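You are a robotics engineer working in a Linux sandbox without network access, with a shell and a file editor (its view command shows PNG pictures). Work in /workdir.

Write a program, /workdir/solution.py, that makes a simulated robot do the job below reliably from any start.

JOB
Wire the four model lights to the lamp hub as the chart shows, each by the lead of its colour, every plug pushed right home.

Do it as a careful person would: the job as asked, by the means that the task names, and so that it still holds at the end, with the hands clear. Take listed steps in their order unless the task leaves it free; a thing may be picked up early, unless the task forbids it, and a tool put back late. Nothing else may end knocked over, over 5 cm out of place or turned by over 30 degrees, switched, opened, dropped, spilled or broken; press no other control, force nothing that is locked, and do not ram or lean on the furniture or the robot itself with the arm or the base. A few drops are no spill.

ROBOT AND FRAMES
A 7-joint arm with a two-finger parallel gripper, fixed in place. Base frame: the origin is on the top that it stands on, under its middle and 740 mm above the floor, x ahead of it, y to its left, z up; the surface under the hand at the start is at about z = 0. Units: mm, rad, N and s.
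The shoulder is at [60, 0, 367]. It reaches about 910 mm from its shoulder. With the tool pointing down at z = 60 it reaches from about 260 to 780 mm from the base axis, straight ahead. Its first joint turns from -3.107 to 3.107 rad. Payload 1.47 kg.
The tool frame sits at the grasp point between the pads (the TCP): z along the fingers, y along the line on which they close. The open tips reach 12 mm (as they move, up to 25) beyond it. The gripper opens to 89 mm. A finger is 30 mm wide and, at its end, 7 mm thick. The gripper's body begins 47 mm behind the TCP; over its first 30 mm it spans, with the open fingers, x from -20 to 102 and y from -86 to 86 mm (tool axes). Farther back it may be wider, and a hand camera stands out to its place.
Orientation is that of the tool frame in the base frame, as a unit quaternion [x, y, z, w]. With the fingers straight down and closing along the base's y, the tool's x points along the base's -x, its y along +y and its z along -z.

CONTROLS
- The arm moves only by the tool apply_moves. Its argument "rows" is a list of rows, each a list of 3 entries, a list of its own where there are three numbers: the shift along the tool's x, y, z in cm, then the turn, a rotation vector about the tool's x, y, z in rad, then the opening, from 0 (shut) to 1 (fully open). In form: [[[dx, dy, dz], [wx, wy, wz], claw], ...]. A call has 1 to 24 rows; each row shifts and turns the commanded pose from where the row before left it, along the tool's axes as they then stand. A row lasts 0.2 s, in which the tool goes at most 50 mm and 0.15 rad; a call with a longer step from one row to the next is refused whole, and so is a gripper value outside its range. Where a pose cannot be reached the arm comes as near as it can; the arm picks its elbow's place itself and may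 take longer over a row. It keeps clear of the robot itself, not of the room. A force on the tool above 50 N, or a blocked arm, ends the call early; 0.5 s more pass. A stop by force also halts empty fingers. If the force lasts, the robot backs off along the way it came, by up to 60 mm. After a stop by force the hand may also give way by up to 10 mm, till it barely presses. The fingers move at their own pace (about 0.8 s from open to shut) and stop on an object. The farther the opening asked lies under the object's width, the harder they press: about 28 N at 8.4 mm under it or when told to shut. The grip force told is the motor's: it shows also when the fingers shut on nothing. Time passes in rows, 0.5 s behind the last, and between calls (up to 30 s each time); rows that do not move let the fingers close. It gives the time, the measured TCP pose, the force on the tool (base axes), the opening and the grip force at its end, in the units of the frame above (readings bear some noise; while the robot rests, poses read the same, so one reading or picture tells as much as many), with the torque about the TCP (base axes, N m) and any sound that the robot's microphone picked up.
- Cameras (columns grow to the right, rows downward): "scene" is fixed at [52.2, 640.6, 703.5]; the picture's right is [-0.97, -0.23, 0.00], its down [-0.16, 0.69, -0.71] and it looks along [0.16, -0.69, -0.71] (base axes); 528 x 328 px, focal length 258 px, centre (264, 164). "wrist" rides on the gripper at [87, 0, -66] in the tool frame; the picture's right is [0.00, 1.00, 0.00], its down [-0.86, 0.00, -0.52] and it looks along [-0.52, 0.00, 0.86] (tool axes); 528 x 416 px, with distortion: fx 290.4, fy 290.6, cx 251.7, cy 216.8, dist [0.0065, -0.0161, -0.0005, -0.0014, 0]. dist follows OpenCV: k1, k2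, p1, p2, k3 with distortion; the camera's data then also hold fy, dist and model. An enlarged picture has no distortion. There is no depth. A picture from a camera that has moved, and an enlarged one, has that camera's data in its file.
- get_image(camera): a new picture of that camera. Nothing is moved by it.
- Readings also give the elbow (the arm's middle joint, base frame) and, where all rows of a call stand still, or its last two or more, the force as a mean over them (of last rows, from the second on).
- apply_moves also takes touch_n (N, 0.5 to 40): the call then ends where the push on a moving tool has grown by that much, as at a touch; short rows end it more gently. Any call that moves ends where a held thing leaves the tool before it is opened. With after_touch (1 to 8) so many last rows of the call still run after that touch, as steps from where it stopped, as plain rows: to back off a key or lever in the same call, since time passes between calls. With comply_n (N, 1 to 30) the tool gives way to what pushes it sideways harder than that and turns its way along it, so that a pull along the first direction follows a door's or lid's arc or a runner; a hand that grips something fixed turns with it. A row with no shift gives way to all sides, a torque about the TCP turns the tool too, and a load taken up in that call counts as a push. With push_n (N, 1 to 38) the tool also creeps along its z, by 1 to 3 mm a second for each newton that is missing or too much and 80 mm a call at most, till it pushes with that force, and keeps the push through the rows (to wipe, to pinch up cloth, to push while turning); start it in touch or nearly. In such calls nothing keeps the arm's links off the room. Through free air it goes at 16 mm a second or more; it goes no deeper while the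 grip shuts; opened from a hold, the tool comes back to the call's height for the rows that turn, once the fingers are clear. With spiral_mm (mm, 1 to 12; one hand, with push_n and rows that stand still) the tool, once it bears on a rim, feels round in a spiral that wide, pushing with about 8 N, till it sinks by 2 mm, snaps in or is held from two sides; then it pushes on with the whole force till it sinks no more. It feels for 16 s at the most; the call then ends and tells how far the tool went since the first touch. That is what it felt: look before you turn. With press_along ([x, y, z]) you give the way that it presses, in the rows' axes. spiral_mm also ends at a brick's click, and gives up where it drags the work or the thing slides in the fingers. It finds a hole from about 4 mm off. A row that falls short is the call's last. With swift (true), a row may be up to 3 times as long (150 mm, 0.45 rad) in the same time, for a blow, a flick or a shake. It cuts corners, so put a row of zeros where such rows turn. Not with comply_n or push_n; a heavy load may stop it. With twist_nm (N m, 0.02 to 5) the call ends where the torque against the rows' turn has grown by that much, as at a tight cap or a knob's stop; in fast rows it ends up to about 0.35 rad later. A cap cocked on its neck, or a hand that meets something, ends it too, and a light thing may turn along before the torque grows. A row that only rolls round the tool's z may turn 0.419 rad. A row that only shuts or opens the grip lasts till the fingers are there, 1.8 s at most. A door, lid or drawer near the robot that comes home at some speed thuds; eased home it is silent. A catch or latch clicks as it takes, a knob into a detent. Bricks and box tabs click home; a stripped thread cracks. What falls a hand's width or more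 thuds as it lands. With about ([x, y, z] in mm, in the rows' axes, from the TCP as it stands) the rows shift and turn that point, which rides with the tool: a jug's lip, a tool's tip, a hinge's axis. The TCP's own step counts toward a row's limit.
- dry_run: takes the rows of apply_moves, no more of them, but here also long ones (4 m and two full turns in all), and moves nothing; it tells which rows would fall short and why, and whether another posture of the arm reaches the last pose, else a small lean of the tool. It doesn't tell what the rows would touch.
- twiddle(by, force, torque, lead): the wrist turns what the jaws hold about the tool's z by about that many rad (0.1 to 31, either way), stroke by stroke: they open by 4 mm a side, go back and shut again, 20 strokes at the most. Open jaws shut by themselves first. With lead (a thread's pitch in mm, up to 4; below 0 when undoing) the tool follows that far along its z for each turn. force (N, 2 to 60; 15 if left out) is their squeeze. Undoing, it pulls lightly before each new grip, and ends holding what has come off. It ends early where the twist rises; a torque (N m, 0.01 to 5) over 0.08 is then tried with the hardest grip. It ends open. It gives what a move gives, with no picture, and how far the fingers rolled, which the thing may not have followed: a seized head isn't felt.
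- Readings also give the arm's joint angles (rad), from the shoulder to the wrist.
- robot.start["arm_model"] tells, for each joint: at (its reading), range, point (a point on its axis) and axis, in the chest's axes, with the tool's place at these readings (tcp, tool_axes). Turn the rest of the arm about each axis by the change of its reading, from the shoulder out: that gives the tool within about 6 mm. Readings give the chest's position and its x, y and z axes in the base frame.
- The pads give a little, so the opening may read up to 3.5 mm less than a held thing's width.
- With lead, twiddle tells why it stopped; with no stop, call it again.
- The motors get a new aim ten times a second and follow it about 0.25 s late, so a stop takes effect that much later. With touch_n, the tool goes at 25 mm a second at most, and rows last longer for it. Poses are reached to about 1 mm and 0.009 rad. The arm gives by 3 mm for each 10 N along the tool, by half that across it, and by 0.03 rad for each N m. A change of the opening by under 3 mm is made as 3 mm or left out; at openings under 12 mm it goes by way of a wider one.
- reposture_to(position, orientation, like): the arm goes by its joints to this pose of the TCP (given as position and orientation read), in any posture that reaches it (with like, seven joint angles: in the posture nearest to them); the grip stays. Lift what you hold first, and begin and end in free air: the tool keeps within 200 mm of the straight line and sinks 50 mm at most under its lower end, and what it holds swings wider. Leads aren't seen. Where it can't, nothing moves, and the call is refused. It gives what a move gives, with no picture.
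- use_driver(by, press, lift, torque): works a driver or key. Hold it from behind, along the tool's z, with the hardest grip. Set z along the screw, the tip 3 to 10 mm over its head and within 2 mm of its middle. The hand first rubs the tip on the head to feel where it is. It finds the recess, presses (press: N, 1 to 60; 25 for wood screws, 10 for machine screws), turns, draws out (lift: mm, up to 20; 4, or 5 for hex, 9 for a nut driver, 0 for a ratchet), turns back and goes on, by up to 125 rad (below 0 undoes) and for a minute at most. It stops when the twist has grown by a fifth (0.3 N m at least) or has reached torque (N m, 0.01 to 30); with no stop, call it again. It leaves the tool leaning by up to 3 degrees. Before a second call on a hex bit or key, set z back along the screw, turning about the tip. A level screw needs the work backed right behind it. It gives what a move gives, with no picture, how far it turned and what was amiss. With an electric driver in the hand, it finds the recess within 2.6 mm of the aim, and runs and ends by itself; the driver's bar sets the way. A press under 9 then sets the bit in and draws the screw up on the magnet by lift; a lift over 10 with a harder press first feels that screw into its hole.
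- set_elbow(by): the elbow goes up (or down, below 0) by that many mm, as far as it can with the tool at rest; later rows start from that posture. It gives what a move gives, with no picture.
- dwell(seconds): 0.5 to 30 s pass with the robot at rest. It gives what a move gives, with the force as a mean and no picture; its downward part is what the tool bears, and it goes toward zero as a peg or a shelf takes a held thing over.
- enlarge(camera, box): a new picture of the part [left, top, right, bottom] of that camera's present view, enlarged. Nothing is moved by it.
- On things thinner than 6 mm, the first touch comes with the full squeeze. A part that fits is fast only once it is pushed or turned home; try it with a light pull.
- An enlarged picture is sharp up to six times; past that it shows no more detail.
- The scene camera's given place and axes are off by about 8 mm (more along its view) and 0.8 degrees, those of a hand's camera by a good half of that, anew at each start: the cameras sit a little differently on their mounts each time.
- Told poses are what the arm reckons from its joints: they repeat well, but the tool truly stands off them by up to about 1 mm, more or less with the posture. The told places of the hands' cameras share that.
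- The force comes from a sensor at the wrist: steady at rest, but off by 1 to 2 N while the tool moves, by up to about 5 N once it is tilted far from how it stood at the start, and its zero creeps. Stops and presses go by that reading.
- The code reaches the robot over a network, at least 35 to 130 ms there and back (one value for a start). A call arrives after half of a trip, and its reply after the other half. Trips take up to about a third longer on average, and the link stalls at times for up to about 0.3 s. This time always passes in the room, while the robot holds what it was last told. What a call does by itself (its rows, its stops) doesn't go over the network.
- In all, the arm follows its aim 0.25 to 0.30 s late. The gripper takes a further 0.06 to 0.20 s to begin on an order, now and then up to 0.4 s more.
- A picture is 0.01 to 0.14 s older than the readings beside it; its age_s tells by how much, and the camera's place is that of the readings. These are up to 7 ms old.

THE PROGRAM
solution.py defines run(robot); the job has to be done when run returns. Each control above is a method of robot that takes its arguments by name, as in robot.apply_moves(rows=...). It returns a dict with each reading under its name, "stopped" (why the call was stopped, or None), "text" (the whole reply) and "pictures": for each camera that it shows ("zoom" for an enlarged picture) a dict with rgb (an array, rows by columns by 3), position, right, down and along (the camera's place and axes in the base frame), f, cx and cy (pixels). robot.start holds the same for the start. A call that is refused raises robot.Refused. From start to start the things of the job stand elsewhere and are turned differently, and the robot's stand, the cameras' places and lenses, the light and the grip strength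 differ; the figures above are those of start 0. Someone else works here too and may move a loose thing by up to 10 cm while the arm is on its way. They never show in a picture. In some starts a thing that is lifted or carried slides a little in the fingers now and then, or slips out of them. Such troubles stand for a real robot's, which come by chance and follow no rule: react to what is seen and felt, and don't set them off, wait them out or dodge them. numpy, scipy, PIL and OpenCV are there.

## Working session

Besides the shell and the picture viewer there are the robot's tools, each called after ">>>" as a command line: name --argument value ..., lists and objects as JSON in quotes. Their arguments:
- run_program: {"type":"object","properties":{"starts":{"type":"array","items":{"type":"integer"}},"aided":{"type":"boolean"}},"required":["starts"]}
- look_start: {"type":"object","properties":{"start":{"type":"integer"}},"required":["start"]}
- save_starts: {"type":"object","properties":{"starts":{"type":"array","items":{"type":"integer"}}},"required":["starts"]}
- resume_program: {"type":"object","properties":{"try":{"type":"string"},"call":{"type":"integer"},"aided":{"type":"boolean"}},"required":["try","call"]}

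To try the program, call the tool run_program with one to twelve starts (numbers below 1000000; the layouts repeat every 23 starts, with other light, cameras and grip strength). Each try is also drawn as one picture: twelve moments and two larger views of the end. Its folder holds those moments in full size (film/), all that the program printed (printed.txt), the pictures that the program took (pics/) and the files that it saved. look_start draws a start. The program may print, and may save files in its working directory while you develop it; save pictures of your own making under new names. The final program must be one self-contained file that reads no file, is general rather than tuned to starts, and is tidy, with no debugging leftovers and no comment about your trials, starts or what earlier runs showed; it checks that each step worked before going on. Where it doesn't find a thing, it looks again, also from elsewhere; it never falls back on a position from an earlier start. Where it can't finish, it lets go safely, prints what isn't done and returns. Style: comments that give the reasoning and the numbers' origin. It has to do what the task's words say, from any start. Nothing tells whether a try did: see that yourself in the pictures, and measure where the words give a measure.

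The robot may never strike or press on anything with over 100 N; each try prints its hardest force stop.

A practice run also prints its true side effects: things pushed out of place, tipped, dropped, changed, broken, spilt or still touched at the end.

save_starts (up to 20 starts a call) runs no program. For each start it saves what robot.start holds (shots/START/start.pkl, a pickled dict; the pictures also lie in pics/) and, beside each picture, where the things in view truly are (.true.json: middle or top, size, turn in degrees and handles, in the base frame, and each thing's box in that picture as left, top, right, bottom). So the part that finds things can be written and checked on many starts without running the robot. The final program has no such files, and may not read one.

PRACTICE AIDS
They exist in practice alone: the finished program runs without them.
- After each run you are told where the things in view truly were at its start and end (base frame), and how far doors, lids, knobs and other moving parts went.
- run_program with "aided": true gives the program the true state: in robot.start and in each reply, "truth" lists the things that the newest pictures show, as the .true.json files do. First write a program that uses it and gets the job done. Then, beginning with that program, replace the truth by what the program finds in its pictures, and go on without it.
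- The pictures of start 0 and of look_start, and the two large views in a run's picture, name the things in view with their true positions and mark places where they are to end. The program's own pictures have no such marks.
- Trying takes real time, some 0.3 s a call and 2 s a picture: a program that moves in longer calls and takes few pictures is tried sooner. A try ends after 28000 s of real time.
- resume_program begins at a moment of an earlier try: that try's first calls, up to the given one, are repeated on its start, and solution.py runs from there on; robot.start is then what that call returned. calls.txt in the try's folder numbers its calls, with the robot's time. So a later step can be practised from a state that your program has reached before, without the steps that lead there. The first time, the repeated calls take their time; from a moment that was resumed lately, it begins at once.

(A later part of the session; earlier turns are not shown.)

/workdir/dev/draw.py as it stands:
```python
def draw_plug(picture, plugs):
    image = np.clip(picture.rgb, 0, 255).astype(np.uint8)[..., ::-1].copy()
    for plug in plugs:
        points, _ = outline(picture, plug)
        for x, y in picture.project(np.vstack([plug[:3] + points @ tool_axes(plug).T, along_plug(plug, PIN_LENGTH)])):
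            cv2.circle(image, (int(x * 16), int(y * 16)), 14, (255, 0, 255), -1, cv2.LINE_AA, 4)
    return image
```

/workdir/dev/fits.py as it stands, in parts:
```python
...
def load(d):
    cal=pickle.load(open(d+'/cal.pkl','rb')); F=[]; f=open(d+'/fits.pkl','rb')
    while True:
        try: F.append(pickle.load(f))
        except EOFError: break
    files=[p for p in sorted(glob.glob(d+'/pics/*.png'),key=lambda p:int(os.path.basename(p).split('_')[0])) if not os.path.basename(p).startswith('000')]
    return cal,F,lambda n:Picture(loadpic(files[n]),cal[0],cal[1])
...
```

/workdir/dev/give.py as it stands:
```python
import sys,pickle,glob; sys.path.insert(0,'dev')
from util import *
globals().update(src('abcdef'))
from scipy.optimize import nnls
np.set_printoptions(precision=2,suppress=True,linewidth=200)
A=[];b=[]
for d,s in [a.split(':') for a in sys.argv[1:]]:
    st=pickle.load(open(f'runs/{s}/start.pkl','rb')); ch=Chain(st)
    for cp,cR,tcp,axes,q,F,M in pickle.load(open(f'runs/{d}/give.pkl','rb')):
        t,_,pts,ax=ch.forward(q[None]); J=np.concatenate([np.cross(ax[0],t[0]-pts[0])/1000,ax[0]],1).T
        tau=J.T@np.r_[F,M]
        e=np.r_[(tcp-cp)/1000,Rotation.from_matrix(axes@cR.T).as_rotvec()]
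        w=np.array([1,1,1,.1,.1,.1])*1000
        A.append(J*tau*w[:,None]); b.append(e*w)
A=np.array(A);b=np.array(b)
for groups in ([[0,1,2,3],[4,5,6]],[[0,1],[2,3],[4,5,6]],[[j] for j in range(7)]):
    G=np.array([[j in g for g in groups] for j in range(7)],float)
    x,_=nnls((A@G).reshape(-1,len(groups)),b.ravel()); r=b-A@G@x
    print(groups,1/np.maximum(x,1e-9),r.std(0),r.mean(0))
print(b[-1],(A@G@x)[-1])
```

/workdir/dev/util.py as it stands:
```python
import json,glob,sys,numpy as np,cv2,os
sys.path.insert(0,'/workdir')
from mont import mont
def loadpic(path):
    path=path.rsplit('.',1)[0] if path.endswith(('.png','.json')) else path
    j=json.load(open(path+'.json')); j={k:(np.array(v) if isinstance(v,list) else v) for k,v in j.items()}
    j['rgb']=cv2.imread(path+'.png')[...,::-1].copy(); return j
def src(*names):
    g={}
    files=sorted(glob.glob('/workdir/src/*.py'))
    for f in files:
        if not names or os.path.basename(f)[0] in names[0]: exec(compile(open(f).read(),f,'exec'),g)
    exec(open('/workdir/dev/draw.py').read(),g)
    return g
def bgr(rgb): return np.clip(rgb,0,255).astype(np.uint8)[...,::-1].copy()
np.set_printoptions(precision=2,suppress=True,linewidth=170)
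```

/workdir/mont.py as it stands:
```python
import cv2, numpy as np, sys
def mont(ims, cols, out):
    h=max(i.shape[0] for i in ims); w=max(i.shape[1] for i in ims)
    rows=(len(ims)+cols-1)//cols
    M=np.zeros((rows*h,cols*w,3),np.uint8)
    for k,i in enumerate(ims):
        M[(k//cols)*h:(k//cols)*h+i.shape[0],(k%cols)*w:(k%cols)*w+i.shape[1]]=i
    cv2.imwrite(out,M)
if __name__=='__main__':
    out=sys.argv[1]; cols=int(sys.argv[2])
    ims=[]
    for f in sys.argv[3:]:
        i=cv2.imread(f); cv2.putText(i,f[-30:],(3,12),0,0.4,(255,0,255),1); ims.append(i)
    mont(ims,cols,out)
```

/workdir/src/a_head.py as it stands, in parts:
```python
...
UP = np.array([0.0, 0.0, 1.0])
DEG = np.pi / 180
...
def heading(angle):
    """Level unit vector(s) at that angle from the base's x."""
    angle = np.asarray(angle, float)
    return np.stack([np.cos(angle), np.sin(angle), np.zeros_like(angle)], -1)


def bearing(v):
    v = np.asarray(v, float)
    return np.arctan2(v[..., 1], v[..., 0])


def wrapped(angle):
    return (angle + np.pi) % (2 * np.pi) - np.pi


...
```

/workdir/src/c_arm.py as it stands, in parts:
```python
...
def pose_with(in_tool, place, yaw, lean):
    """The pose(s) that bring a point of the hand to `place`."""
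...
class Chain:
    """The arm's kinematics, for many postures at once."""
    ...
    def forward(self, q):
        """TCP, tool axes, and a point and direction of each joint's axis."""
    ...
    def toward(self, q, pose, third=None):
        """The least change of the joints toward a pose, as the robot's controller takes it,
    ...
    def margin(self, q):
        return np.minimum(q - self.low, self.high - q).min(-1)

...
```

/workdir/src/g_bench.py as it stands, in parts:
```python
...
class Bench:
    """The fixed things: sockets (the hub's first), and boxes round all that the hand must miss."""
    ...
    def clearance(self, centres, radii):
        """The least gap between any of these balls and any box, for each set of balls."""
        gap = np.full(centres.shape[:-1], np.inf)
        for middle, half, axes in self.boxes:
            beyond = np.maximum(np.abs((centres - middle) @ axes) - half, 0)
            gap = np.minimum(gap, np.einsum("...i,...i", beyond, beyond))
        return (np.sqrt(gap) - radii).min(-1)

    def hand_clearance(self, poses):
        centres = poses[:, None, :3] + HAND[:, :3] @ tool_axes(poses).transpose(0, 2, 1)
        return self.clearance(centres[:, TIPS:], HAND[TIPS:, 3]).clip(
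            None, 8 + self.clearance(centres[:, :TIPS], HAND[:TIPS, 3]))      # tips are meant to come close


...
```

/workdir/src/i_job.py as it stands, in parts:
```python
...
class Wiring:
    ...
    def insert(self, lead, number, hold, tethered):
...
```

```bash
cd /workdir && cat runs/019_start0/log.txt; python3 dev/give.py 019_start0:019_start0;  python3 dev/give.py 019_start0:019_start0 018_start3:016_start3
```

```text
[0] 330 110 [-4.3  1.  26.5] [-1.1 -2.9 -8.9]
[0]    [-9.8  3.9 27.6] [ 1.5 -4.  -8.1]
[0]    [ 4.5  1.6 21.4] [-6.2 -4.1 -8. ]
[0]    [-1.   0.1 21.1] [-2.7 -2.1 -7.2]
[0]    [-2.7 10.1 18.4] [-2.6 -9.8 -7.2]
[0] 480 120 [-3.7  4.8 26.1] [ -2.   -5.5 -12.2]
[0]    [-8.   6.1 25.2] [  0.8  -7.3 -10.9]
[0]    [ 4.4  6.6 18.6] [ -6.8  -7.3 -11.2]
[0]    [-0.6  3.6 20.7] [ -3.2  -4.  -10.4]
[0]    [-0.8 13.1 20. ] [ -3.1 -11.8 -10.6]
[0] 620 110 [-11.1  -3.1  23.9] [ -0.1  -0.1 -10.9]
[0]    [-13.8  -2.6  25.2] [  2.3  -0.6 -10.9]
[0]    [ 0.7 -1.7 17.2] [ -5.2  -0.5 -10.9]
[0]    [-7.5 -5.9 22.6] [ -1.5   3.2 -10.9]
[0]    [-6.7  1.2 20.7] [ -1.5  -4.4 -10.9]
[0] 720 80 [-12.4  -2.1  23.4] [ -0.1   0.1 -14.4]
[0]    [-13.5  -2.6  23.7] [  0.3  -0.6 -14.4]
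[0]    [ 2.4 -1.  15.7] [ -7.2  -0.5 -14.4]
[0]    [-4.1 -4.8 19.5] [ -3.4   3.3 -14.4]
[0]    [-5.4  1.2 19.4] [ -3.5  -4.5 -14.4]
[0] 400 110 [-7.8 -1.6 23.9] [-0.9 -0.3 -8.1]
[0]    [-12.4  -1.5  26.7] [ 3.  -0.3 -8.1]
[0]    [-2.9 -1.6 20.7] [-4.5 -0.3 -8. ]
[0]    [-8.3 -8.  25.3] [-0.8  3.5 -8.1]
[0]    [-7.8  4.6 23.2] [-0.8 -4.1 -8.1]
[0] 560 120 [-9.5 -1.5 26.4] [ -2.5  -2.2 -13.3]
[0]    [-11.8   0.7  27. ] [ -1.2  -3.9 -12.6]
[0]    [ 2.2  0.7 18.3] [ -8.9  -3.8 -12.7]
[0]    [-2.9 -3.  21.8] [ -5.1   0.  -12.6]
[0]    [-4.3  4.3 21.2] [ -5.1  -7.9 -12.7]
[[0, 1, 2, 3], [4, 5, 6]] [675.12 224.19] [2.12 0.8  1.84 0.4  0.67 0.38] [-1.76  0.13  2.1  -0.36  0.53 -0.05]
[[0, 1], [2, 3], [4, 5, 6]] [4.79e+02 1.00e+09 1.53e+02] [2.04 1.32 1.39 0.42 0.69 0.36] [-1.4   0.08  1.12 -0.37  0.52 -0.03]
[[0], [1], [2], [3], [4], [5], [6]] [2.90e+02 4.87e+02 1.00e+09 1.00e+09 1.64e+02 1.62e+02 1.66e+01] [2.04 0.98 1.4  0.38 0.66 0.39] [-1.29 -0.13  1.23 -0.3   0.48 -0.14]
[ 0.2 -0.3 -0.5  0.   0.   0. ] [ 0.05 -0.02  0.06  0.01 -0.02 -0.02]
[[0, 1, 2, 3], [4, 5, 6]] [680.22 227.  ] [1.94 0.76 1.78 0.47 0.76 0.36] [-1.78  0.06  1.92 -0.47  0.32 -0.08]
[[0, 1], [2, 3], [4, 5, 6]] [4.72e+02 1.00e+09 1.48e+02] [1.93 1.21 1.3  0.47 0.85 0.4 ] [-1.19  0.02  0.94 -0.47  0.27 -0.1 ]
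[[0], [1], [2], [3], [4], [5], [6]] [3.03e+02 4.80e+02 7.71e+04 1.00e+09 1.18e+02 1.58e+02 1.73e+01] [1.91 0.91 1.31 0.45 0.81 0.43] [-1.14 -0.14  1.04 -0.41  0.26 -0.2 ]
[ 5.03  5.25 16.7   0.26 -2.83 -0.31] [ 4.96  5.41 14.89  1.33 -1.68  0.62]
```

```bash
cd /workdir && cat > dev/give.py <<'EOF'
import sys,pickle,glob; sys.path.insert(0,'dev')
from util import *
globals().update(src('abcdef'))
from scipy.optimize import nnls
np.set_printoptions(precision=2,suppress=True,linewidth=200)
A=[];b=[];W=[]
for d,s in [a.split(':') for a in sys.argv[1:]]:
    st=pickle.load(open(f'runs/{s}/start.pkl','rb')); ch=Chain(st)
    for cp,cR,tcp,axes,q,F,M in pickle.load(open(f'runs/{d}/give.pkl','rb')):
        t,_,pts,ax=ch.forward(q[None]); J=np.concatenate([np.cross(ax[0],t[0]-pts[0])/1000,ax[0]],1).T
        tau=J.T@np.r_[F,M]
        e=np.r_[(tcp-cp)/1000,Rotation.from_matrix(axes@cR.T).as_rotvec()]
        w=np.array([1,1,1,.1,.1,.1])*1000
        A.append(J*tau*w[:,None]); b.append(e*w); W.append(np.r_[F,M,q])
A=np.array(A);b=np.array(b);W=np.array(W)
for groups in ([[0,1,2,3],[4,5,6]],[[0,1],[2,3],[4,5,6]],[[j] for j in range(7)]):
    G=np.array([[j in g for g in groups] for j in range(7)],float)
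    x,_=nnls((A@G).reshape(-1,len(groups)),b.ravel()); r=b-A@G@x
    print(groups,1/np.maximum(x,1e-9),r.std(0),r.mean(0))
for k in range(0,45): print(W[k,:6],b[k].round(1),(A@G@x)[k].round(1))
print(W[[5,20,35],6:])
print(ch.points,ch.axes,ch.zero)
EOF
python3 dev/give.py 019_start0:019_start0
```

```text
[[0, 1, 2, 3], [4, 5, 6]] [675.12 224.19] [2.12 0.8  1.84 0.4  0.67 0.38] [-1.76  0.13  2.1  -0.36  0.53 -0.05]
[[0, 1], [2, 3], [4, 5, 6]] [4.79e+02 1.00e+09 1.53e+02] [2.04 1.32 1.39 0.42 0.69 0.36] [-1.4   0.08  1.12 -0.37  0.52 -0.03]
[[0], [1], [2], [3], [4], [5], [6]] [2.90e+02 4.87e+02 1.00e+09 1.00e+09 1.64e+02 1.62e+02 1.66e+01] [2.04 0.98 1.4  0.38 0.66 0.39] [-1.29 -0.13  1.23 -0.3   0.48 -0.14]
[ 0.3   0.1   0.2   0.02  0.03 -0.01] [ 0.  -0.3 -0.6  0.   0.   0. ] [ 0.1  0.1  0.1  0.  -0.   0. ]
[-0.4   0.3   3.8  -0.01  0.05 -0.02] [0.  0.4 1.2 0.  0.  0. ] [ 0.4  0.3  0.6  0.  -0.1  0.1]
[-2.5   0.5  12.2  -0.05  0.1  -0.03] [0.5 1.  4.1 0.  0.  0. ] [ 1.   0.5  1.9 -0.1 -0.3  0.1]
[-3.4   1.   20.9  -0.09  0.11 -0.03] [1.  2.  6.4 0.  0.  0. ] [ 2.   1.2  3.5 -0.  -0.6  0.2]
[-4.3   1.   26.5  -0.15  0.13 -0.03] [ 1.1  2.9  8.9 -0.1 -0.1  0. ] [ 2.5  1.3  4.4 -0.1 -0.7  0.3]
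[-9.8   3.9  27.6  -0.14  0.26 -0.08] [-1.5  4.   8.1  0.  -0.1 -0.5] [ 1.4  2.9  4.   0.  -0.5  0.6]
[ 4.5   1.6  21.4  -0.1  -0.01  0.05] [ 6.2  4.1  8.   0.4 -1.8 -0.7] [ 4.2  2.6  4.8  0.6 -1.   0.5]
[-1.    0.1  21.1  -0.17  0.07 -0.02] [ 2.7  2.1  7.2 -0.1 -1.  -0.9] [ 2.6  0.7  3.9 -0.1 -0.7  0.1]
[-2.7  10.1  18.4   0.13  0.06 -0.08] [ 2.6  9.8  7.2  1.4 -1.2 -0.3] [ 2.8  8.4  3.7  1.9 -1.4  0.8]
[ 0.2   0.2   0.1  -0.01  0.04 -0.02] [-0.4 -1.4  0.   0.2 -0.7 -0.8] [ 0.   0.1  0.   0.  -0.   0. ]
[ 0.1   0.1   0.1  -0.01  0.01  0.  ] [ 0.   0.1 -0.5  0.   0.   0. ] [ 0.1  0.1  0.1  0.  -0.   0. ]
[ 0.8   0.8   2.3  -0.03 -0.01  0.01] [0.2 0.5 1.5 0.  0.  0. ] [ 1.   0.8  1.2  0.1 -0.4  0.1]
[-1.2   1.9   8.6  -0.07  0.02  0.  ] [ 0.1  1.6  3.9 -0.2 -0.   0.3] [ 1.2  2.1  3.5  0.1 -0.4  0.1]
[-1.9   2.1  11.9  -0.1   0.08 -0.03] [0.7 2.9 5.6 0.  0.  0. ] [ 1.4  2.4  4.8  0.1 -0.5  0. ]
[-3.5   3.6  17.3  -0.19  0.18 -0.05] [ 1.1  3.6  7.8 -0.2  0.2  0.3] [ 1.4  4.   6.8  0.1 -0.6  0.1]
[-3.2   3.6  21.4  -0.23  0.21 -0.07] [ 1.5  4.7 10.1 -0.3  0.2  0.1] [ 2.5  4.1  8.6  0.1 -0.9 -0. ]
[-3.7   4.8  26.1  -0.33  0.25 -0.07] [ 2.   5.5 12.2 -0.7  0.2  0.2] [ 3.1  5.4 10.6  0.1 -1.2  0. ]
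[-8.    6.1  25.2  -0.29  0.38 -0.18] [-0.8  7.3 10.9 -0.8  0.8  0.1] [-0.1  6.6  9.3 -0.1 -0.4 -0.3]
[ 4.4   6.6  18.6  -0.18  0.13  0.03] [ 6.8  7.3 11.2  0.1 -0.8  0.7] [ 6.7  6.8  9.5  1.1 -2.3  0.8]
[-0.6   3.6  20.7  -0.3   0.18 -0.05] [ 3.2  4.  10.4 -0.8 -0.1  0.2] [ 4.   4.1  9.   0.2 -1.4 -0. ]
[-0.8  13.1  20.   -0.11  0.16 -0.12] [ 3.1 11.8 10.6  0.5 -0.4  0.6] [ 3.7 12.9  9.2  1.2 -2.1  0.6]
[ 0.1   0.2   0.1  -0.03  0.01 -0.01] [-0.8  0.1  0.  -0.2  0.2  0.3] [ 0.   0.1  0.1 -0.  -0.1 -0.1]
[-0.1   0.    0.4   0.01  0.    0.01] [-0.2  0.  -0.2  0.   0.   0. ] [ 0.1  0.1  0.2  0.  -0.   0. ]
[-2.2  -0.6   4.9   0.    0.06  0.02] [ 0.   0.   2.  -0.1  0.3 -0.1] [ 1.1  0.   2.1 -0.1 -0.2  0.1]
[-5.3  -1.5  11.2   0.    0.17  0.03] [ 0.   0.   5.  -0.1  0.3 -0.1] [ 2.4 -0.2  4.7 -0.2 -0.5  0.2]
[-8.3  -2.3  17.4  -0.03  0.26  0.04] [ 0.1  0.   7.9 -0.1  0.3 -0.1] [ 3.7 -0.3  7.3 -0.4 -0.7  0.4]
[-11.1   -3.1   23.9   -0.05   0.4    0.03] [ 0.1  0.1 10.9 -0.3  0.2 -0.1] [ 5.1 -0.5 10.1 -0.5 -1.   0.5]
[-13.8   -2.6   25.2   -0.06   0.48   0.  ] [-2.3  0.6 10.9 -0.3  0.8 -0.2] [ 4.7  0.4 10.  -0.5 -0.9  0.7]
[ 0.7  -1.7  17.2  -0.01  0.02 -0.04] [ 5.2  0.5 10.9 -0.  -0.9  0.3] [ 6.2  0.2 10.7  0.6 -1.7 -0.4]
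[-7.5  -5.9  22.6  -0.11  0.28  0.07] [ 1.5 -3.2 10.9 -0.9  0.2  0.2] [ 5.8 -4.9 10.2 -0.8 -0.9 -0.1]
[-6.7   1.2  20.7   0.1   0.26 -0.02] [ 1.5  4.4 10.9  0.3 -0.   0.8] [ 5.3  5.5 10.6  0.7 -1.6  0.8]
[ 0.   -0.2   0.3   0.05  0.02  0.01] [-1.  -0.7 -0.3 -0.2  0.4  0.8] [ 0.1 -0.2  0.2  0.  -0.  -0. ]
[ 0.1  -0.1  -0.4   0.   -0.01  0.01] [-0.3 -0.2  0.2  0.   0.   0. ] [-0.2 -0.3 -0.3 -0.1  0.1  0. ]
[-2.   -0.4   3.6   0.    0.01  0.03] [ 0.1 -0.1  2.5 -0.  -0.2  0. ] [ 1.1  0.4  2.1  0.1 -0.3  0.1]
[-5.   -1.1   9.    0.02  0.14  0.03] [ 0.2 -0.1  5.4  0.   0.   0. ] [ 2.7  0.5  5.1  0.2 -0.7  0.1]
[-6.1  -1.   13.   -0.01  0.16  0.01] [ 0.1 -0.1  8.4  0.1 -0.4  0.3] [ 4.2  1.7  8.1  0.5 -1.2  0.2]
[-9.5  -1.6  18.3   0.01  0.22  0.03] [ 0.1 -0.1 11.4  0.1 -0.4  0.3] [ 5.7  2.2 11.   0.7 -1.7  0.3]
[-12.4   -2.1   23.4   -0.01   0.3    0.03] [ 0.1 -0.1 14.4 -0.1 -0.4  0. ] [ 7.1  2.6 13.9  0.8 -2.1  0.4]
[-13.5   -2.6   23.7   -0.03   0.4    0.03] [-0.3  0.6 14.4 -0.  -0.2  0. ] [ 7.   1.6 13.6  0.6 -1.9  0.4]
[ 2.4  -1.   15.7  -0.03 -0.06  0.01] [ 7.2  0.5 14.4  0.2 -2.2  0.1] [ 8.   2.7 14.8  1.6 -2.5 -0.2]
[-4.1  -4.8  19.5  -0.12  0.09  0.08] [ 3.4 -3.3 14.4 -0.4 -1.4 -0.1] [ 7.8 -3.1 13.8  0.6 -1.9 -0.4]
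[-5.4   1.2  19.4   0.03  0.14 -0.02] [ 3.5  4.5 14.4  0.6 -1.3  0.2] [ 7.5  7.5 15.   1.6 -2.6  0.7]
[ 0.   -0.1  -0.1   0.01  0.    0.02] [-1.  -0.1  0.1  0.   0.2 -0. ] [-0.  -0.1 -0.1 -0.1  0.   0.1]
[-0.1   0.2   0.3  -0.02 -0.02  0.01] [ 0.6  0.4 -0.5  0.   0.2  0. ] [ 0.   0.1  0.1  0.  -0.   0.1]
[-2.2  -0.3   6.   -0.03 -0.01  0.  ] [ 0.9  0.3  2.  -0.   0.  -0.2] [-0.   0.4  1.1  0.1  0.1  0. ]
[[ 0.7   0.49 -0.07  2.49 -0.7   0.61 -0.26]
 [ 0.38  0.85  0.01  1.75 -0.23  1.03 -0.24]
 [ 0.36  0.96 -0.3   1.72 -0.78  0.04 -1.77]]
[[  60.     0.2  367. ]
 [  60.     0.2  367. ]
 [ 121.   226.7  542.6]
 [ 165.2  203.   557.9]
 [ 406.1  -52.4  566.2]
 [ 406.1  -52.4  566.2]
 [ 448.3 -115.6  469.2]] [[ 0.    0.    1.  ]
 [ 0.97 -0.26  0.  ]
 [ 0.21  0.77  0.6 ]
 [ 0.5   0.44 -0.75]
 [ 0.55 -0.82 -0.12]
 [ 0.83  0.56 -0.  ]
 [-0.   -0.   -1.  ]] [-1.83 -0.93  1.2   2.21  0.85  1.45  2.16]
```

```bash
cd /workdir && for s in 2 3 4; do echo "#### $s"; cut -c1-170 runs/016_start$s/log.txt | grep -v "loose\|press\|sight"; done
```

```text
#### 2
[32] cal [ 1.7 -0.6  2.3] [ 560.9 -105.3   27.6] [  52. -140.  132.    3.] [6 4 7 5]
[32] == 0 0
[37] plan 1.25 q [-0.4  0.2  0.4  1.7 -0.1  1.2 -2.8] stage [561. 100.] [162. 105.] risk 0.0 0.06
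[44] pick [585.4 -11.2   4.8] [162.  88.] 0.93
[54] caged 0.1 [0.2 0.4 4.2] [ 2. -0.]
[56] caged 0.1 [0.4 0.4 3.8] [ 2. -1.]
[60] hold 0.7 13.3 [-0.5  0.7 38.8] 29.9 0.95
[60] insert [0.21] [105. 100.]
[100] seated [0.7 0.1 0.6] 1.0 True
[100] == 1 1
[106] plan 2.48 q [-0.1 -0.   0.   2.   0.   1.2  0. ] stage [681.  54.] [355. 375.] risk 0.28 0.03
[113] pick [539.6 -26.7   6.5] [355.  90.] 0.93
[123] caged 1.0 [0.4 0.2 2.2] [ 0. -1.]
[125] caged 1.0 [0.7 0.  1.7] [ 0. -1.]
[129] hold 1.0 13.3 [-1.2  0.6 38.2] 29.8 0.89
[129] insert [0.67] [375. 460.]
[158] seated [ 0. -0.  4.] 1.0 False
[158] == 2 2
[164] plan 2.03 q [ 0.7  0.5 -0.8  1.4  0.4  1.4  2.7] stage [641.  55.] [200. 270.] risk 0.0 0.03
[171] pick [625.3  85.6   5.1] [200.  89.] 0.93
[181] caged 0.5 [-0.1  1.2  1.8] [-2.  0.]
[183] caged 0.5 [-0.1  1.2  1.8] [-2.  0.]
[187] hold 0.9 13.3 [-0.7  0.6 38.1] 30.4 0.93
[187] insert [1.2] [270. 460.]
[216] seated [0.7 0.1 0.3] 1.0 True
[216] == 3 3
[222] plan 1.25 q [ 0.2 -0.1  0.   2.1 -0.   1.2  0. ] stage [561. 115.] [ 7. 15.] risk 0.0 0.03
[229] pick [496.7  71.9   5.7] [ 7. 89.] 0.93
[239] caged -0.1 [ 0.1 -0.3  0.4] [ 1. -0.]
[243] hold 1.0 13.3 [-0.8  1.1 39. ] 29.8 0.82
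[243] insert [0.96] [15. 90.]
[272] seated [ 1.5 -0.   1. ] 0.95 True
[272] == 0 6
[277] plan 0.78 q [ 0.1  0.2 -0.   1.7  0.   1.2 -2.3] stage [661. 114.] [134.  90.] risk 0.0 0.03
[284] pick [585.4  45.8   3.4] [135.  87.] 0.92
[294] caged -1.2 [0.  0.3 1.1] [ 5. -0.]
[296] caged -1.2 [0.  0.  1.3] [ 5. -0.]
[300] hold 0.6 13.3 [-0.8  0.8 38.9] 30.3 0.95
[300] insert [0.15] [90. 90.]
[327] seated [-0.2  0.   0.1] 1.0 True
[327] == 3 5
[332] plan 0.77 q [-0.1 -0.1  0.4  2.   0.   1.2 -1. ] stage [501. 115.] [ 71. 105.] risk 0.0 0.08
[339] pick [497.3 135.    5.2] [71. 89.] 0.94
[349] caged 0.1 [-0.1  4.6 15.8] [-7.  0.]
[351] caged 0.1 [-0.2  7.8 18.5] [-11.   0.]
[353] TROUBLE 3 5 the plug is not seen between the fingers
[356] == 3 5
[361] plan 0.7 q [ 0.3 -0.  -0.   2.   0.   1.2 -1.3] stage [521. 115.] [ 87. 105.] risk 0.0 0.08
[368] pick [510.9 136.    5.2] [87. 89.] 0.94
[378] caged 0.2 [-0.1  1.8  4.9] [-2.  0.]
[380] caged 0.2 [-0.1  2.   4.6] [-2.  0.]
[384] hold 0.2 13.3 [-1.3  1.4 38.1] 29.9 0.82
[384] insert [0.23] [105. 100.]
[414] seated [0.4 0.1 0.2] 0.95 True
[414] == 2 7
[419] plan 0.79 q [ 0.2  0.3 -0.   1.5  0.   1.3 -0.7] stage [681. 114.] [53. 75.] risk 0.0 0.05
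[426] pick [620.7 128.4   6.1] [53. 91.] 0.93
[436] caged -0.3 [-0.3  6.   4.1] [-16.   0.]
[438] caged -0.3 [-0.5 13.5  5.4] [-24.   0.]
[442] hold 0.7 13.3 [ 1.3  7.2 42.9] 29.9 0.08
[442] TROUBLE 2 7 the plug is badly held
[447] == 2 7
[452] plan 0.6 q [ 0.2  0.6 -0.   1.1  0.   1.4 -1. ] stage [681. 114.] [66. 75.] risk 0.0 0.05
[459] pick [692.2 119.7   5.7] [66. 90.] 0.92
[469] caged -0.0 [-0.2  2.6  1.3] [-9.  0.]
[471] caged -0.0 [-0.4  6.1  2.5] [-12.   0.]
[475] hold 0.5 13.3 [-0.3  0.6 40.4] 30.0 0.98
[475] insert [0.39] [75. 70.]
[501] seated [-0.1 -0.1 -0. ] 0.74 True
[501] == 1 4
[506] plan 1.32 q [ 0.1  0.1 -0.   1.9  0.   1.2 -0.8] stage [561. 115.] [ 52. 105.] risk 0.0 0.06
[513] pick [565.5  44.3   5.9] [52. 85.] 0.93
[523] caged 0.1 [-0.1  7.2 -1.8] [-22.  -0.]
[525] caged 0.1 [-0.1  3.  -5.4] [-3.  0.]
[527] caged 0.1 [-0.2 12.8 -6. ] [-27.  -0.]
[531] hold 0.6 13.3 [ 1.3 12.4 42.7] 29.7 0.12
[531] TROUBLE 1 4 the plug is badly held
[536] == 1 4
[541] plan 0.9 q [ 0.2  0.1 -0.   1.8  0.   1.2 -1.2] stage [581. 115.] [ 80. 105.] risk 0.0 0.05
[548] pick [572.9 111.    5.8] [80. 89.] 0.94
[558] caged 0.6 [-0.1  5.8 -5.1] [-18.  -0.]
[560] TROUBLE 1 4 the plug is not seen between the fingers
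[563] == 1 4
[568] plan 0.95 q [ 0.2  0.2  0.   1.7  0.   1.3 -1.2] stage [581. 115.] [ 76. 105.] risk 0.0 0.05
[575] pick [596.8 102.9   5.3] [76. 89.] 0.94
[585] caged -0.5 [-0.1  3.8 -8.2] [-15.   0.]
[587] TROUBLE 1 4 the plug is not seen between the fingers
#### 3
[32] cal [-0.6 -0.6 -2.7] [471.  321.2  27.9] [  50. -139.  130.    4.] [6 4 7 5]
[32] == 0 0
[37] plan 2.5 q [ 1.5  0.4 -0.8  1.6  0.3  1.3  2.9] stage [407. 356.] [231. 300.] risk 0.09 0.07
[44] pick [429.6 396.4   8. ] [231.  89.] 0.92
[54] caged 1.9 [ 0.3  0.3 -2. ] [-3. -0.]
[56] caged 1.9 [ 0.7  0.5 -1.9] [-3. -1.]
[60] hold 0.2 12.9 [-0.7  0.6 39.1] 30.0 0.88
[60] insert [1.18] [300. 495.]
[91] seated [0.9 1.  3.3] 0.91 False
[91] == 1 1
[97] plan 1.38 q [ 0.9 -0.1  0.   2.   0.   1.2  0.3] stage [351. 469.] [31. 75.] risk 0.0 0.03
[104] pick [370.2 351.9   9.6] [32. 91.] 0.93
[114] caged 2.6 [ 0.3  1.3 -3.6] [-3. -0.]
[116] caged 2.6 [ 0.8  1.3 -3.5] [-3. -1.]
[120] hold 0.3 13.3 [-0.7  0.8 39. ] 30.1 0.93
[120] insert [1.21] [ 75. 135.]
[149] seated [0.8 0.8 4.5] 1.0 False
[149] == 2 2
[155] plan 0.78 q [ 1.   0.6  0.   1.1 -0.   1.5 -2.4] stage [329. 491.] [194. 150.] risk 0.0 0.04
[162] pick [374.3 548.    9.6] [195.  91.] 0.93
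[172] caged 4.0 [-0.  -7.  -3.9] [25. -0.]
[174] TROUBLE 2 2 the plug is not seen between the fingers
[177] == 2 2
[183] plan 0.99 q [ 1.   0.5 -0.   1.3 -0.   1.4 -1.9] stage [386. 547.] [165. 135.] risk 0.0 0.03
[190] pick [391.7 506.3   7.6] [165.  91.] 0.93
[200] caged 1.3 [ 0.1  0.4 -1.1] [ 2. -0.]
[204] hold -0.2 13.3 [-1.3  0.4 37.8] 30.1 0.9
[204] insert [0.22] [135. 145.]
[233] seated [0.2 0.2 0.3] 1.0 True
[233] == 3 3
[239] plan 1.61 q [ 0.9 -0.3  0.   2.3  0.   1.2 -0.2] stage [386. 547.] [60. 60.] risk 0.0 0.03
[246] pick [300.2 305.5   9.3] [60. 89.] 0.94
[256] caged 3.4 [ 0.4  0.  -2.9] [ 1. -1.]
[258] caged 3.4 [ 0.9  0.1 -3.3] [ 1. -1.]
[262] hold 0.3 13.3 [-0.1  0.7 39.4] 30.1 0.83
[262] insert [0.67] [ 60. 145.]
[290] seated [0.3 0.5 0.3] 0.99 True
[290] == 0 6
[295] plan 2.21 q [ 1.3  0.3 -0.4  1.6  0.1  1.3  2.8] stage [481. 452.] [248. 330.] risk 0.0 0.03
[302] pick [389.9 422.4   8. ] [248.  88.] 0.85
[312] caged 3.0 [ 0.3  3.8 -1.4] [-2. -0.]
[314] caged 3.0 [ 0.6  8.3 -2.2] [-6. -1.]
[318] hold 1.8 13.3 [-1.1  0.8 38.8] 30.0 0.88
[318] insert [0.99] [330. 485.]
[345] seated [-0.   0.3  0.4] 0.95 True
[345] == 3 5
[350] plan 0.93 q [ 1.1 -0.3 -0.   2.2  0.   1.2 -1.6] stage [329. 491.] [151. 150.] risk 0.0 0.04
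[357] pick [237.2 348.4   9.9] [150.  90.] 0.93
[367] caged 3.5 [0.1 9.1 2.4] [-23.  -0.]
[369] caged 3.5 [ 0.  17.3  4.5] [-23.  -0.]
[373] hold 0.0 13.3 [ 1.6  6.1 43.6] 30.0 0.13
[373] TROUBLE 3 5 the plug is badly held
[378] == 3 5
[383] plan 0.45 q [ 1.1  0.3  0.   1.5  0.   1.3 -1.2] stage [329. 491.] [129. 150.] risk 0.0 0.04
[390] pick [329.5 507.5   8.5] [129.  88.] 0.94
[400] caged 2.9 [0.1 7.2 2.8] [-20.  -0.]
[402] caged 2.9 [ 0.1 13.2  5. ] [-20.  -0.]
[404] caged 2.9 [ 0.1 19.5  6.3] [-20.  -0.]
[408] hold 0.1 13.3 [ 1.7  5.3 43.2] 29.6 0.14
[408] TROUBLE 3 5 the plug is badly held
[413] == 3 5
[418] plan 0.45 q [ 1.1  0.3  0.   1.5  0.   1.3 -1.2] stage [329. 491.] [132. 150.] risk 0.0 0.04
[425] pick [327.8 511.1   9.2] [133.  89.] 0.94
[435] caged 2.8 [0.1 6.5 2. ] [-19.  -0.]
[437] caged 2.8 [ 0.2 12.7  4. ] [-19.  -0.]
[439] caged 2.8 [ 0.3 19.1  5.4] [-19.  -1.]
[444] hold 0.1 13.3 [ 2.1  1.2 43.7] 30.0 0.84
[444] insert [0.16] [150. 145.]
[477] seated [1.  1.5 4.3] 0.75 False
[477] == 2 7
[482] TROUBLE 2 7 no safe route was found
[485] == 2 7
[489] TROUBLE 2 7 no safe route was found
[492] == 2 7
[501] TROUBLE 2 7 a pose is out of reach
[504] == 1 4
[508] plan 1.62 q [ 0.9  0.  -0.   1.9  0.   1.2 -0.9] stage [329. 491.] [106. 150.] risk 0.0 0.04
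[515] pick [340.6 407.9   9.1] [105.  90.] 0.93
[525] caged 2.8 [  0.2   5.  -10.6] [-16.  -0.]
[527] TROUBLE 1 4 the plug is not seen between the fingers
[530] == 1 4
[535] plan 1.32 q [ 1.   0.3  0.   1.5  0.   1.3 -1.1] stage [329. 491.] [124. 150.] risk 0.0 0.04
[542] pick [348.4 493.9   8.1] [124.  88.] 0.93
[552] caged 2.4 [ 0.2  5.1 -8.6] [-17.  -0.]
[554] TROUBLE 1 4 the plug is not seen between the fingers
[557] == 1 4
[562] plan 1.32 q [ 1.   0.3 -0.   1.5  0.   1.3 -1.2] stage [329. 491.] [125. 150.] risk 0.0 0.04
[569] pick [347.1 494.7   8.3] [125.  88.] 0.94
[579] caged 2.8 [ 0.2  5.4 -7.9] [-18.  -0.]
[581] TROUBLE 1 4 the plug is not seen between the fingers
#### 4
[32] cal [ 3.  -0.2  2.3] [ 458.7 -104.9   29. ] [  52. -141.  134.    3.] [6 4 7 5]
[32] == 0 0
[37] plan 3.67 q [ 0.7  0.2 -0.8  1.8  0.1  1.2  2.9] stage [540.  70.] [181. 255.] risk 0.28 0.11
[44] pick [558.8 -37.1   8.1] [181.  89.] 0.92
[54] TROUBLE 0 0 the plug is not seen between the fingers
[57] == 0 0
[63] plan 1.77 q [0.  0.1 0.  1.8 0.  1.2 2.8] stage [579. -35.] [201. 255.] risk 0.0 0.06
[70] pick [551.3   6.6   7.9] [201.  92.] 0.93
[80] caged 0.3 [-0.4  1.  -0.4] [-4.  1.]
[84] hold 0.1 13.2 [-0.5  0.7 38.9] 29.8 0.99
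[84] insert [1.16] [254. 440.]
[115] seated [ 0.8 -0.2  0.7] 1.0 True
[115] == 1 1
[121] plan 1.6 q [-0.  -0.5 -0.   2.4  0.   1.2 -0.4] stage [639.   9.] [19. -0.] risk 0.0 0.02
[128] pick [411.6 -11.9   6.3] [19. 89.] 0.93
[138] caged -0.2 [-0.5  0.4 -0.3] [2. 1.]
[142] hold -0.2 13.2 [-0.4  0.4 38.8] 30.1 0.98
[142] insert [0.72] [ -1. 100.]
[169] seated [0.5 0.  0.2] 1.0 True
[169] == 2 2
[175] TROUBLE 2 2 no safe route was found
[178] == 2 2
[183] plan 1.86 q [-0.4 -0.1  0.4  2.1  0.1  1.2 -2.6] stage [459.  25.] [148. 165.] risk 0.0 0.23
[190] pick [489.   28.5   7.2] [149.  90.] 0.93
[200] caged 0.5 [-0.4  0.9 -0.4] [-0.  0.]
[204] hold 0.4 13.2 [-1.2  0.1 37.9] 29.9 0.91
[204] insert [0.76] [164. 100.]
[231] seated [ 0.6 -0.   0.4] 0.98 True
[231] == 3 3
[237] plan 1.2 q [ 0.3 -0.2 -0.   2.2  0.   1.2 -0.2] stage [540. 115.] [27. 90.] risk 0.0 0.08
[244] pick [457.7 121.    6.2] [27. 89.] 0.94
[254] TROUBLE 3 3 the plug is not seen between the fingers
[257] == 3 3
[263] plan 1.27 q [ 0.2 -0.2 -0.   2.2  0.   1.2 -0.4] stage [600. 114.] [31. 75.] risk 0.0 0.08
[270] pick [472.   75.8   6.5] [31. 88.] 0.92
[272] TROUBLE 3 3 a finger came down on something
[275] == 3 3
[281] plan 0.83 q [ 0.2  0.1 -0.   1.9  0.   1.2 -0.3] stage [560. 115.] [31. 90.] risk 0.0 0.06
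[288] pick [553.7 110.7   6.8] [31. 89.] 0.94
[298] TROUBLE 3 3 the plug is not seen between the fingers
[301] == 3 5
[307] plan 0.72 q [ 0.2  0.1 -0.   1.8  0.   1.2 -0.6] stage [560. 115.] [47. 90.] risk 0.0 0.07
[314] pick [572.3 112.    5.5] [47. 88.] 0.94
[324] TROUBLE 3 5 the plug is not seen between the fingers
[327] == 3 5
[333] plan 1.2 q [ 0.2 -0.2  0.   2.2  0.   1.2 -0.4] stage [620.  99.] [32. 75.] risk 0.0 0.07
[340] pick [471.8  75.6   6.2] [31. 88.] 0.92
[342] TROUBLE 3 5 a finger came down on something
[345] == 3 5
[351] plan 1.2 q [ 0.2 -0.2 -0.   2.2  0.   1.2 -0.4] stage [620.  99.] [32. 75.] risk 0.0 0.07
[358] pick [472.3  76.    8. ] [32. 91.] 0.92
[368] caged 0.5 [-0.2  9.  -1.4] [-27.   0.]
[370] TROUBLE 3 5 the plug is not seen between the fingers
[373] == 0 6
[378] plan 2.49 q [ 0.4 -0.5 -0.4  2.4 -0.2  1.2 -2.2] stage [400. 115.] [132. 135.] risk 0.07 0.13
[385] pick [401.4 -22.7   8. ] [135.  72.] 0.96
[395] caged 0.2 [ -0.2   2.9 -20.3] [-18.   0.]
[397] TROUBLE 0 6 the plug is not seen between the fingers
[400] == 0 6
[405] plan 1.62 q [ 0.7 -0.3 -0.4  2.3 -0.1  1.2 -1.7] stage [380. 116.] [119. 135.] risk 0.01 0.16
[412] pick [430.8  92.    6.7] [119.  91.] 0.93
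[422] caged -0.9 [ -0.2   2.6 -18.8] [-14.   0.]
[424] TROUBLE 0 6 the plug is not seen between the fingers
[427] == 0 6
[432] plan 1.56 q [ 0.3 -0.4 -0.   2.3  0.   1.2 -1.8] stage [380. 116.] [119. 135.] risk 0.0 0.18
[439] pick [402.3 101.5   6.5] [119.  90.] 0.93
[449] caged -0.5 [ -0.2   2.8 -19.3] [-14.   0.]
[451] TROUBLE 0 6 the plug is not seen between the fingers
[454] == 1 4
[459] plan 1.52 q [ 0.1 -0.4 -0.   2.4  0.   1.2 -0.1] stage [639.  24.] [12. -0.] risk 0.0 0.02
[466] pick [423.8  31.    7. ] [12. 91.] 0.88
[476] caged 0.9 [ -0.    2.5 -19.6] [2. 0.]
[478] caged 0.9 [ -0.2   5.1 -33.6] [-1.  0.]
[480] caged 0.9 [ -0.5   8.3 -44.3] [-3.  1.]
[485] hold -0.2 13.2 [-3.7  0.4 33.7] 30.1 0.8
[485] TROUBLE 1 4 the plug is badly held
[490] == 1 4
[495] plan 0.91 q [ 0.   0.1  0.   1.8  0.   1.2 -0. ] stage [639.   9.] [ 4. -0.] risk 0.0 0.02
[502] pick [588.7  17.    6.2] [ 5. 82.] 0.94
[512] caged -2.0 [-0.4  0.8 -3.5] [2. 1.]
[514] caged -2.0 [-0.8  0.8 -3.4] [2. 1.]
[518] hold -0.2 13.2 [-0.4  0.8 39.3] 29.8 0.85
[518] insert [0.65] [-0. 90.]
[547] seated [ 0.1 -0.2 -0.4] 1.0 True
[547] == 2 7
[548] TROUBLE 2 7 the arm fell short of a pose
```

```bash
cd /workdir && cat runs/016_start0/log.txt | head; ls runs/016_start0/pics; cat dev/fits.py dev/draw.py mont.py
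```

```text
000_scene.json
000_scene.png
000_wrist.json
000_wrist.png
005_wrist.json
005_wrist.png
008_wrist.json
008_wrist.png
009_zoom.json
009_zoom.png
010_zoom.json
010_zoom.png
012_zoom.json
012_zoom.png
013_zoom.json
013_zoom.png
016_wrist.json
016_wrist.png
020_wrist.json
020_wrist.png
024_wrist.json
024_wrist.png
027_wrist.json
027_wrist.png
031_wrist.json
031_wrist.png
034_wrist.json
034_wrist.png
038_zoom.json
038_zoom.png
# fits.py run call... : draws the last fit at or before each call
from util import *
import pickle
G=src('abcdef'); globals().update(G)
def load(d):
    cal=pickle.load(open(d+'/cal.pkl','rb')); F=[]; f=open(d+'/fits.pkl','rb')
    while True:
        try: F.append(pickle.load(f))
        except EOFError: break
    files=[p for p in sorted(glob.glob(d+'/pics/*.png'),key=lambda p:int(os.path.basename(p).split('_')[0])) if not os.path.basename(p).startswith('000')]
    return cal,F,lambda n:Picture(loadpic(files[n]),cal[0],cal[1])
if __name__=='__main__':
  ims=[]
  for a in sys.argv[1:]:
    if '_' in a: cal,F,P=load('runs/'+a); name=a; continue
    c=max(f['call'] for f in F if f['call']<=int(a)); f=max([f for f in F if f['call']==c],key=lambda f:f['result'][1])
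    im=draw_plug(P(f['pics'][-1]),[f['result'][0]]); cv2.putText(im,f"{name} {c} {f['who']} {f['result'][1]:.2f}",(5,20),0,.7,(255,0,255),2); ims.append(cv2.resize(im,None,fx=.7,fy=.7,interpolation=cv2.INTER_AREA))
  mont(ims,4,'v/a.png')
def draw_plug(picture, plugs):
    image = np.clip(picture.rgb, 0, 255).astype(np.uint8)[..., ::-1].copy()
    for plug in plugs:
        points, _ = outline(picture, plug)
        for x, y in picture.project(np.vstack([plug[:3] + points @ tool_axes(plug).T, along_plug(plug, PIN_LENGTH)])):
            cv2.circle(image, (int(x * 16), int(y * 16)), 14, (255, 0, 255), -1, cv2.LINE_AA, 4)
    return image


import cv2, numpy as np, sys
def mont(ims, cols, out):
    h=max(i.shape[0] for i in ims); w=max(i.shape[1] for i in ims)
    rows=(len(ims)+cols-1)//cols
    M=np.zeros((rows*h,cols*w,3),np.uint8)
    for k,i in enumerate(ims):
        M[(k//cols)*h:(k//cols)*h+i.shape[0],(k%cols)*w:(k%cols)*w+i.shape[1]]=i
    cv2.imwrite(out,M)
if __name__=='__main__':
    out=sys.argv[1]; cols=int(sys.argv[2])
    ims=[]
    for f in sys.argv[3:]:
        i=cv2.imread(f); cv2.putText(i,f[-30:],(3,12),0,0.4,(255,0,255),1); ims.append(i)
    mont(ims,cols,out)
```

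```bash
cd /workdir && cat dev/t10.py | head -40; cat > dev/t12.py <<'EOF'
from util import *
import pickle
globals().update(src('abcdefgh'))
ch=Chain(pickle.load(open('shots/0/start.pkl','rb'))); print(ch.low,ch.high)
def bench(x,y,f):
    front=heading(f*DEG); right=np.cross(UP,front)
    return Bench(np.array([[x,y,28]+right*a for a in (-60,-20,20,60,-300,-185,185,300)]),front)
thirds=np.array([0,-.4,.4,-.8,.8,-1.2,1.2,-1.6,1.6])
def allpost(pose):
    az=bearing(pose[:3]-ch.points[0]); Q=[]
    for q5 in (0,1.5,-1.5,3):
      for q7 in (0,2,-2):
        Q.append(np.tile([az,0.5,0,1.5,q5,1.2,q7],(len(thirds),1)))
    q=np.vstack(Q); th=np.tile(thirds,12)
    for _ in range(50):
        c,m=ch.toward(q,pose,th); q=q+c
    q[:,[4,6]]=wrapped(q[:,[4,6]])
    return q[(m<.5)&(q[:,3]>0)&(np.cos(q[:,0]-az)>-.3)]
for L in ((460,-105,90),(460,-55,90),(460,-155,90),(560,-155,90),(560,-55,90),(472,319,135)):
    b=bench(*L); print(L,'from -90..90 of front')
    for n in (0,3,4,5,6,7):
        line=[]
        for lean in (55,65,75):
            s=''
            for a in range(-90,91,10):
                yaw=bearing(b.front)+a*DEG+np.pi
                pose=pose_with([-15,0,25],b.sockets[n]+3*UP+3*heading(yaw),yaw,lean*DEG)
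                gap=b.hand_clearance(pose[None])[0]
                if gap<3: s+='x'; continue
                q=allpost(pose)
                if not len(q): s+='-'; continue
                _,_,pts,ax=ch.forward(q)
                fore=pts[:,5,None]-ax[:,4,None]*np.array([0,100,200])[:,None]
                g=np.minimum(b.clearance(fore,55),fore[...,2].min(1)-55)
                m=np.where(g>5,ch.margin(q),-1).max()
                s+='f' if m==-1 else 'j' if m<0.05 else str(min(9,int(m*10)))
            line.append(s)
        print(n,b.sockets[n][:2].round(),'  '.join(line))
EOF
time python3 dev/t12.py
```

```text
from util import *
import pickle,time
globals().update(src('abcdefg'))
class R: start=pickle.load(open('shots/0/start.pkl','rb'))
a=Arm(R); ch=a.chain
def bench(hub,f):
    front=heading(f*DEG); r=np.cross(UP,front); return Bench(np.array([np.r_[hub,28]+u*r for u in (-60,-20,20,60,-300,-185,185,300)]),front)
CORNER=np.array([-15,0,25.])
if __name__=='__main__':
  yaws=np.arange(-180,180,15)
  for hub,f in (((460,-155),90),((560,-55),90),((472,319),135)):
    b=bench(hub,f); print(hub,'yaw rel front -180..165; digit=10*risk')
    for v in (110,200):
      for u in (160,80,0,-80,-160):
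        s=b.spot(u,v,1); line=''
        Q=[];Y=[]
        for y in yaws:
            p=pose_with(CORNER,s,(f+y)*DEG,0); q=ch.postures(p,(0,-.5,.5)); Q+=list(q); Y+=[y]*len(q)
        Y=np.array(Y); y=(f+Y)*DEG
        q,risk=rehearse(ch,b,np.array(Q),pose_with(CORNER,s,y,0),[pose_with(CORNER,s,y,l*DEG) for l in range(10,61,10)])
        print(v,'%4d'%u,s[:2].round(),''.join((str(int(10*risk[Y==k].min())) if (Y==k).any() and risk[Y==k].min()<1 else '.')+('|' if k%90==75 else '') for k in yaws))
  for hub,f in (((460,-155),90),((458,-105),90),((460,-55),90),((560,-155),90),((560,-55),90),((472,319),135)):
    b=bench(hub,f); print(hub)
    for n in (0,4,5,6,7):
      out=[]
      for lean in (30,40):
        Q=[];Y=[]; s=b.sockets[n]; tip=np.array([3.5,0,49]) 
        for y in yaws:
            p=pose_with(tip,s+100*UP,(f+y)*DEG,-lean*DEG); q=ch.postures(p,(0,-.5,.5)); Q+=list(q); Y+=[y]*len(q)
        Y=np.array(Y); y=(f+Y)*DEG
        q,risk=rehearse(ch,b,np.array(Q),pose_with(tip,s+100*UP,y,-lean*DEG),[pose_with(tip,s-9*UP,y,-lean*DEG)])
        out.append(''.join((str(int(10*risk[Y==k].min())) if (Y==k).any() and risk[Y==k].min()<1 else '.')+('|' if k%90==75 else '') for k in yaws))
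      print(n,s[:2].round(),*out)
[-3.05 -2.02 -3.05 -0.05 -3.05 -1.66 -3.05] [3.05 2.06 3.05 3.16 3.05 3.11 3.05]
(460, -105, 90) from -90..90 of front
0 [ 520. -105.] x456788887799745335  x--456787677843521x  xxxx35567642234xxxx
3 [ 400. -105.] 556677765687534312x  x566677665786443xxx  xxxx67766531134xxxx
4 [ 760. -105.] x---------78887889x  x---------6776667xx  ----------46654xxxx
5 [ 645. -105.] x-----577888789876x  xx-----67776675654x  xxxx----6665442xxxx
6 [ 275. -105.] x55666548661xxxxxxx  x56666656742xxxxxxx  xxxx6772222xxxxxxxx
7 [ 160. -105.] x544xxxxxxxxxxxxxxx  xx633xxxxxxxxxxxxxx  xxxx4xxxxxxxxxxxxxx
(460, -55, 90) from -90..90 of front
0 [520. -55.] x456778888689855423  x--456777767883442x  xxxx-5566653222xxxx
3 [400. -55.] 555667776568653431x  x556667765678144xxx  xxxx66776653013xxxx
4 [760. -55.] x---------78887889x  x---------5767677xx  -----------6654xxxx
5 [645. -55.] x------77788789886x  xx-----47677677554x  xxxx----5666453xxxx
6 [275. -55.] x555566547651xxxxxx  x556666616722xxxxxx  xxxx6677223xxxxxxxx
7 [160. -55.] x544xxxxxxxxxxxxxxx  xx664xxxxxxxxxxxxxx  xxxx5xxxxxxxxxxxxxx
(460, -155, 90) from -90..90 of front
0 [ 520. -155.] x566788887899565356  x--566787677845412x  xxxx45666532325xxxx
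3 [ 400. -155.] 566777766786543213x  x566777657873543x3x  xxxx67765410254xxxx
4 [ 760. -155.] x--------578887889x  x---------6776677xx  ----------56554xxxx
5 [ 645. -155.] x-----687887897877x  xx-----67775675644x  xxxx----6665533xxxx
6 [ 275. -155.] x66665477612xxxxxxx  x66666666713xxxxxxx  xxxx7771112xxxxxxxx
7 [ 160. -155.] x554xxxxxxxxxxxxxxx  xx623xxxxxxxxxxxxxx  xxxx3xxxxxxxxxxxxxx
(560, -155, 90) from -90..90 of front
0 [ 620. -155.] x----57788878988668  x-----577776785544x  xxxx---56664433xxxx
3 [ 500. -155.] 456778887689855524x  x-4567777678835313x  xxxx55676532336xxxx
4 [ 860. -155.] x------------67766x  x-----------26765xx  -------------56xxxx
5 [ 745. -155.] x--------688888899x  xx-------477767777x  xxxx------66544xxxx
6 [ 375. -155.] x66677666875343123x  x66677665787343xxxx  xxxx7766541134xxxxx
7 [ 260. -155.] x66665476622xxxxxxx  xx6666667622xxxxxxx  xxxx7712222xxxxxxxx
(560, -55, 90) from -90..90 of front
0 [620. -55.] x-----7778988898756  x------66786675553x  xxxx----6665443xxxx
3 [500. -55.] 445677888768975442x  x-4566777767883542x  xxxx55667653123xxxx
4 [860. -55.] x------------67777x  x------------6775xx  -------------56xxxx
5 [745. -55.] x--------578887889x  xx--------67776777x  xxxx------46654xxxx
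6 [375. -55.] x556666664786433xxx  x55666666557724xxxx  xxxx6677666j02xxxxx
7 [260. -55.] x555565447611xxxxxx  xx5666662622xxxxxxx  xxxx6772333xxxxxxxx
(472, 319, 135) from -90..90 of front
0 [514. 361.] x-----6778887898766  x------67776675553x  xxxx----6665443xxxx
3 [430. 277.] 445677888768983542x  x--456777767883532x  xxxx-556765322xxxxx
4 [684. 531.] x------------46766x  x------------4675xx  -------------25xxxx
5 [603. 450.] x---------78887889x  xx--------57676777x  xxxx-------6654xxxx
6 [341. 188.] x556677666783443xxx  x55666766568xxxxxxx  xxxx66776653xxxxxxx
7 [260. 107.] x55566654xxxxxxxxxx  xx566666xxxxxxxxxxx  xxxx6776xxxxxxxxxxx
real	0m39.098s
user	0m39.116s
sys	0m0.084s
```

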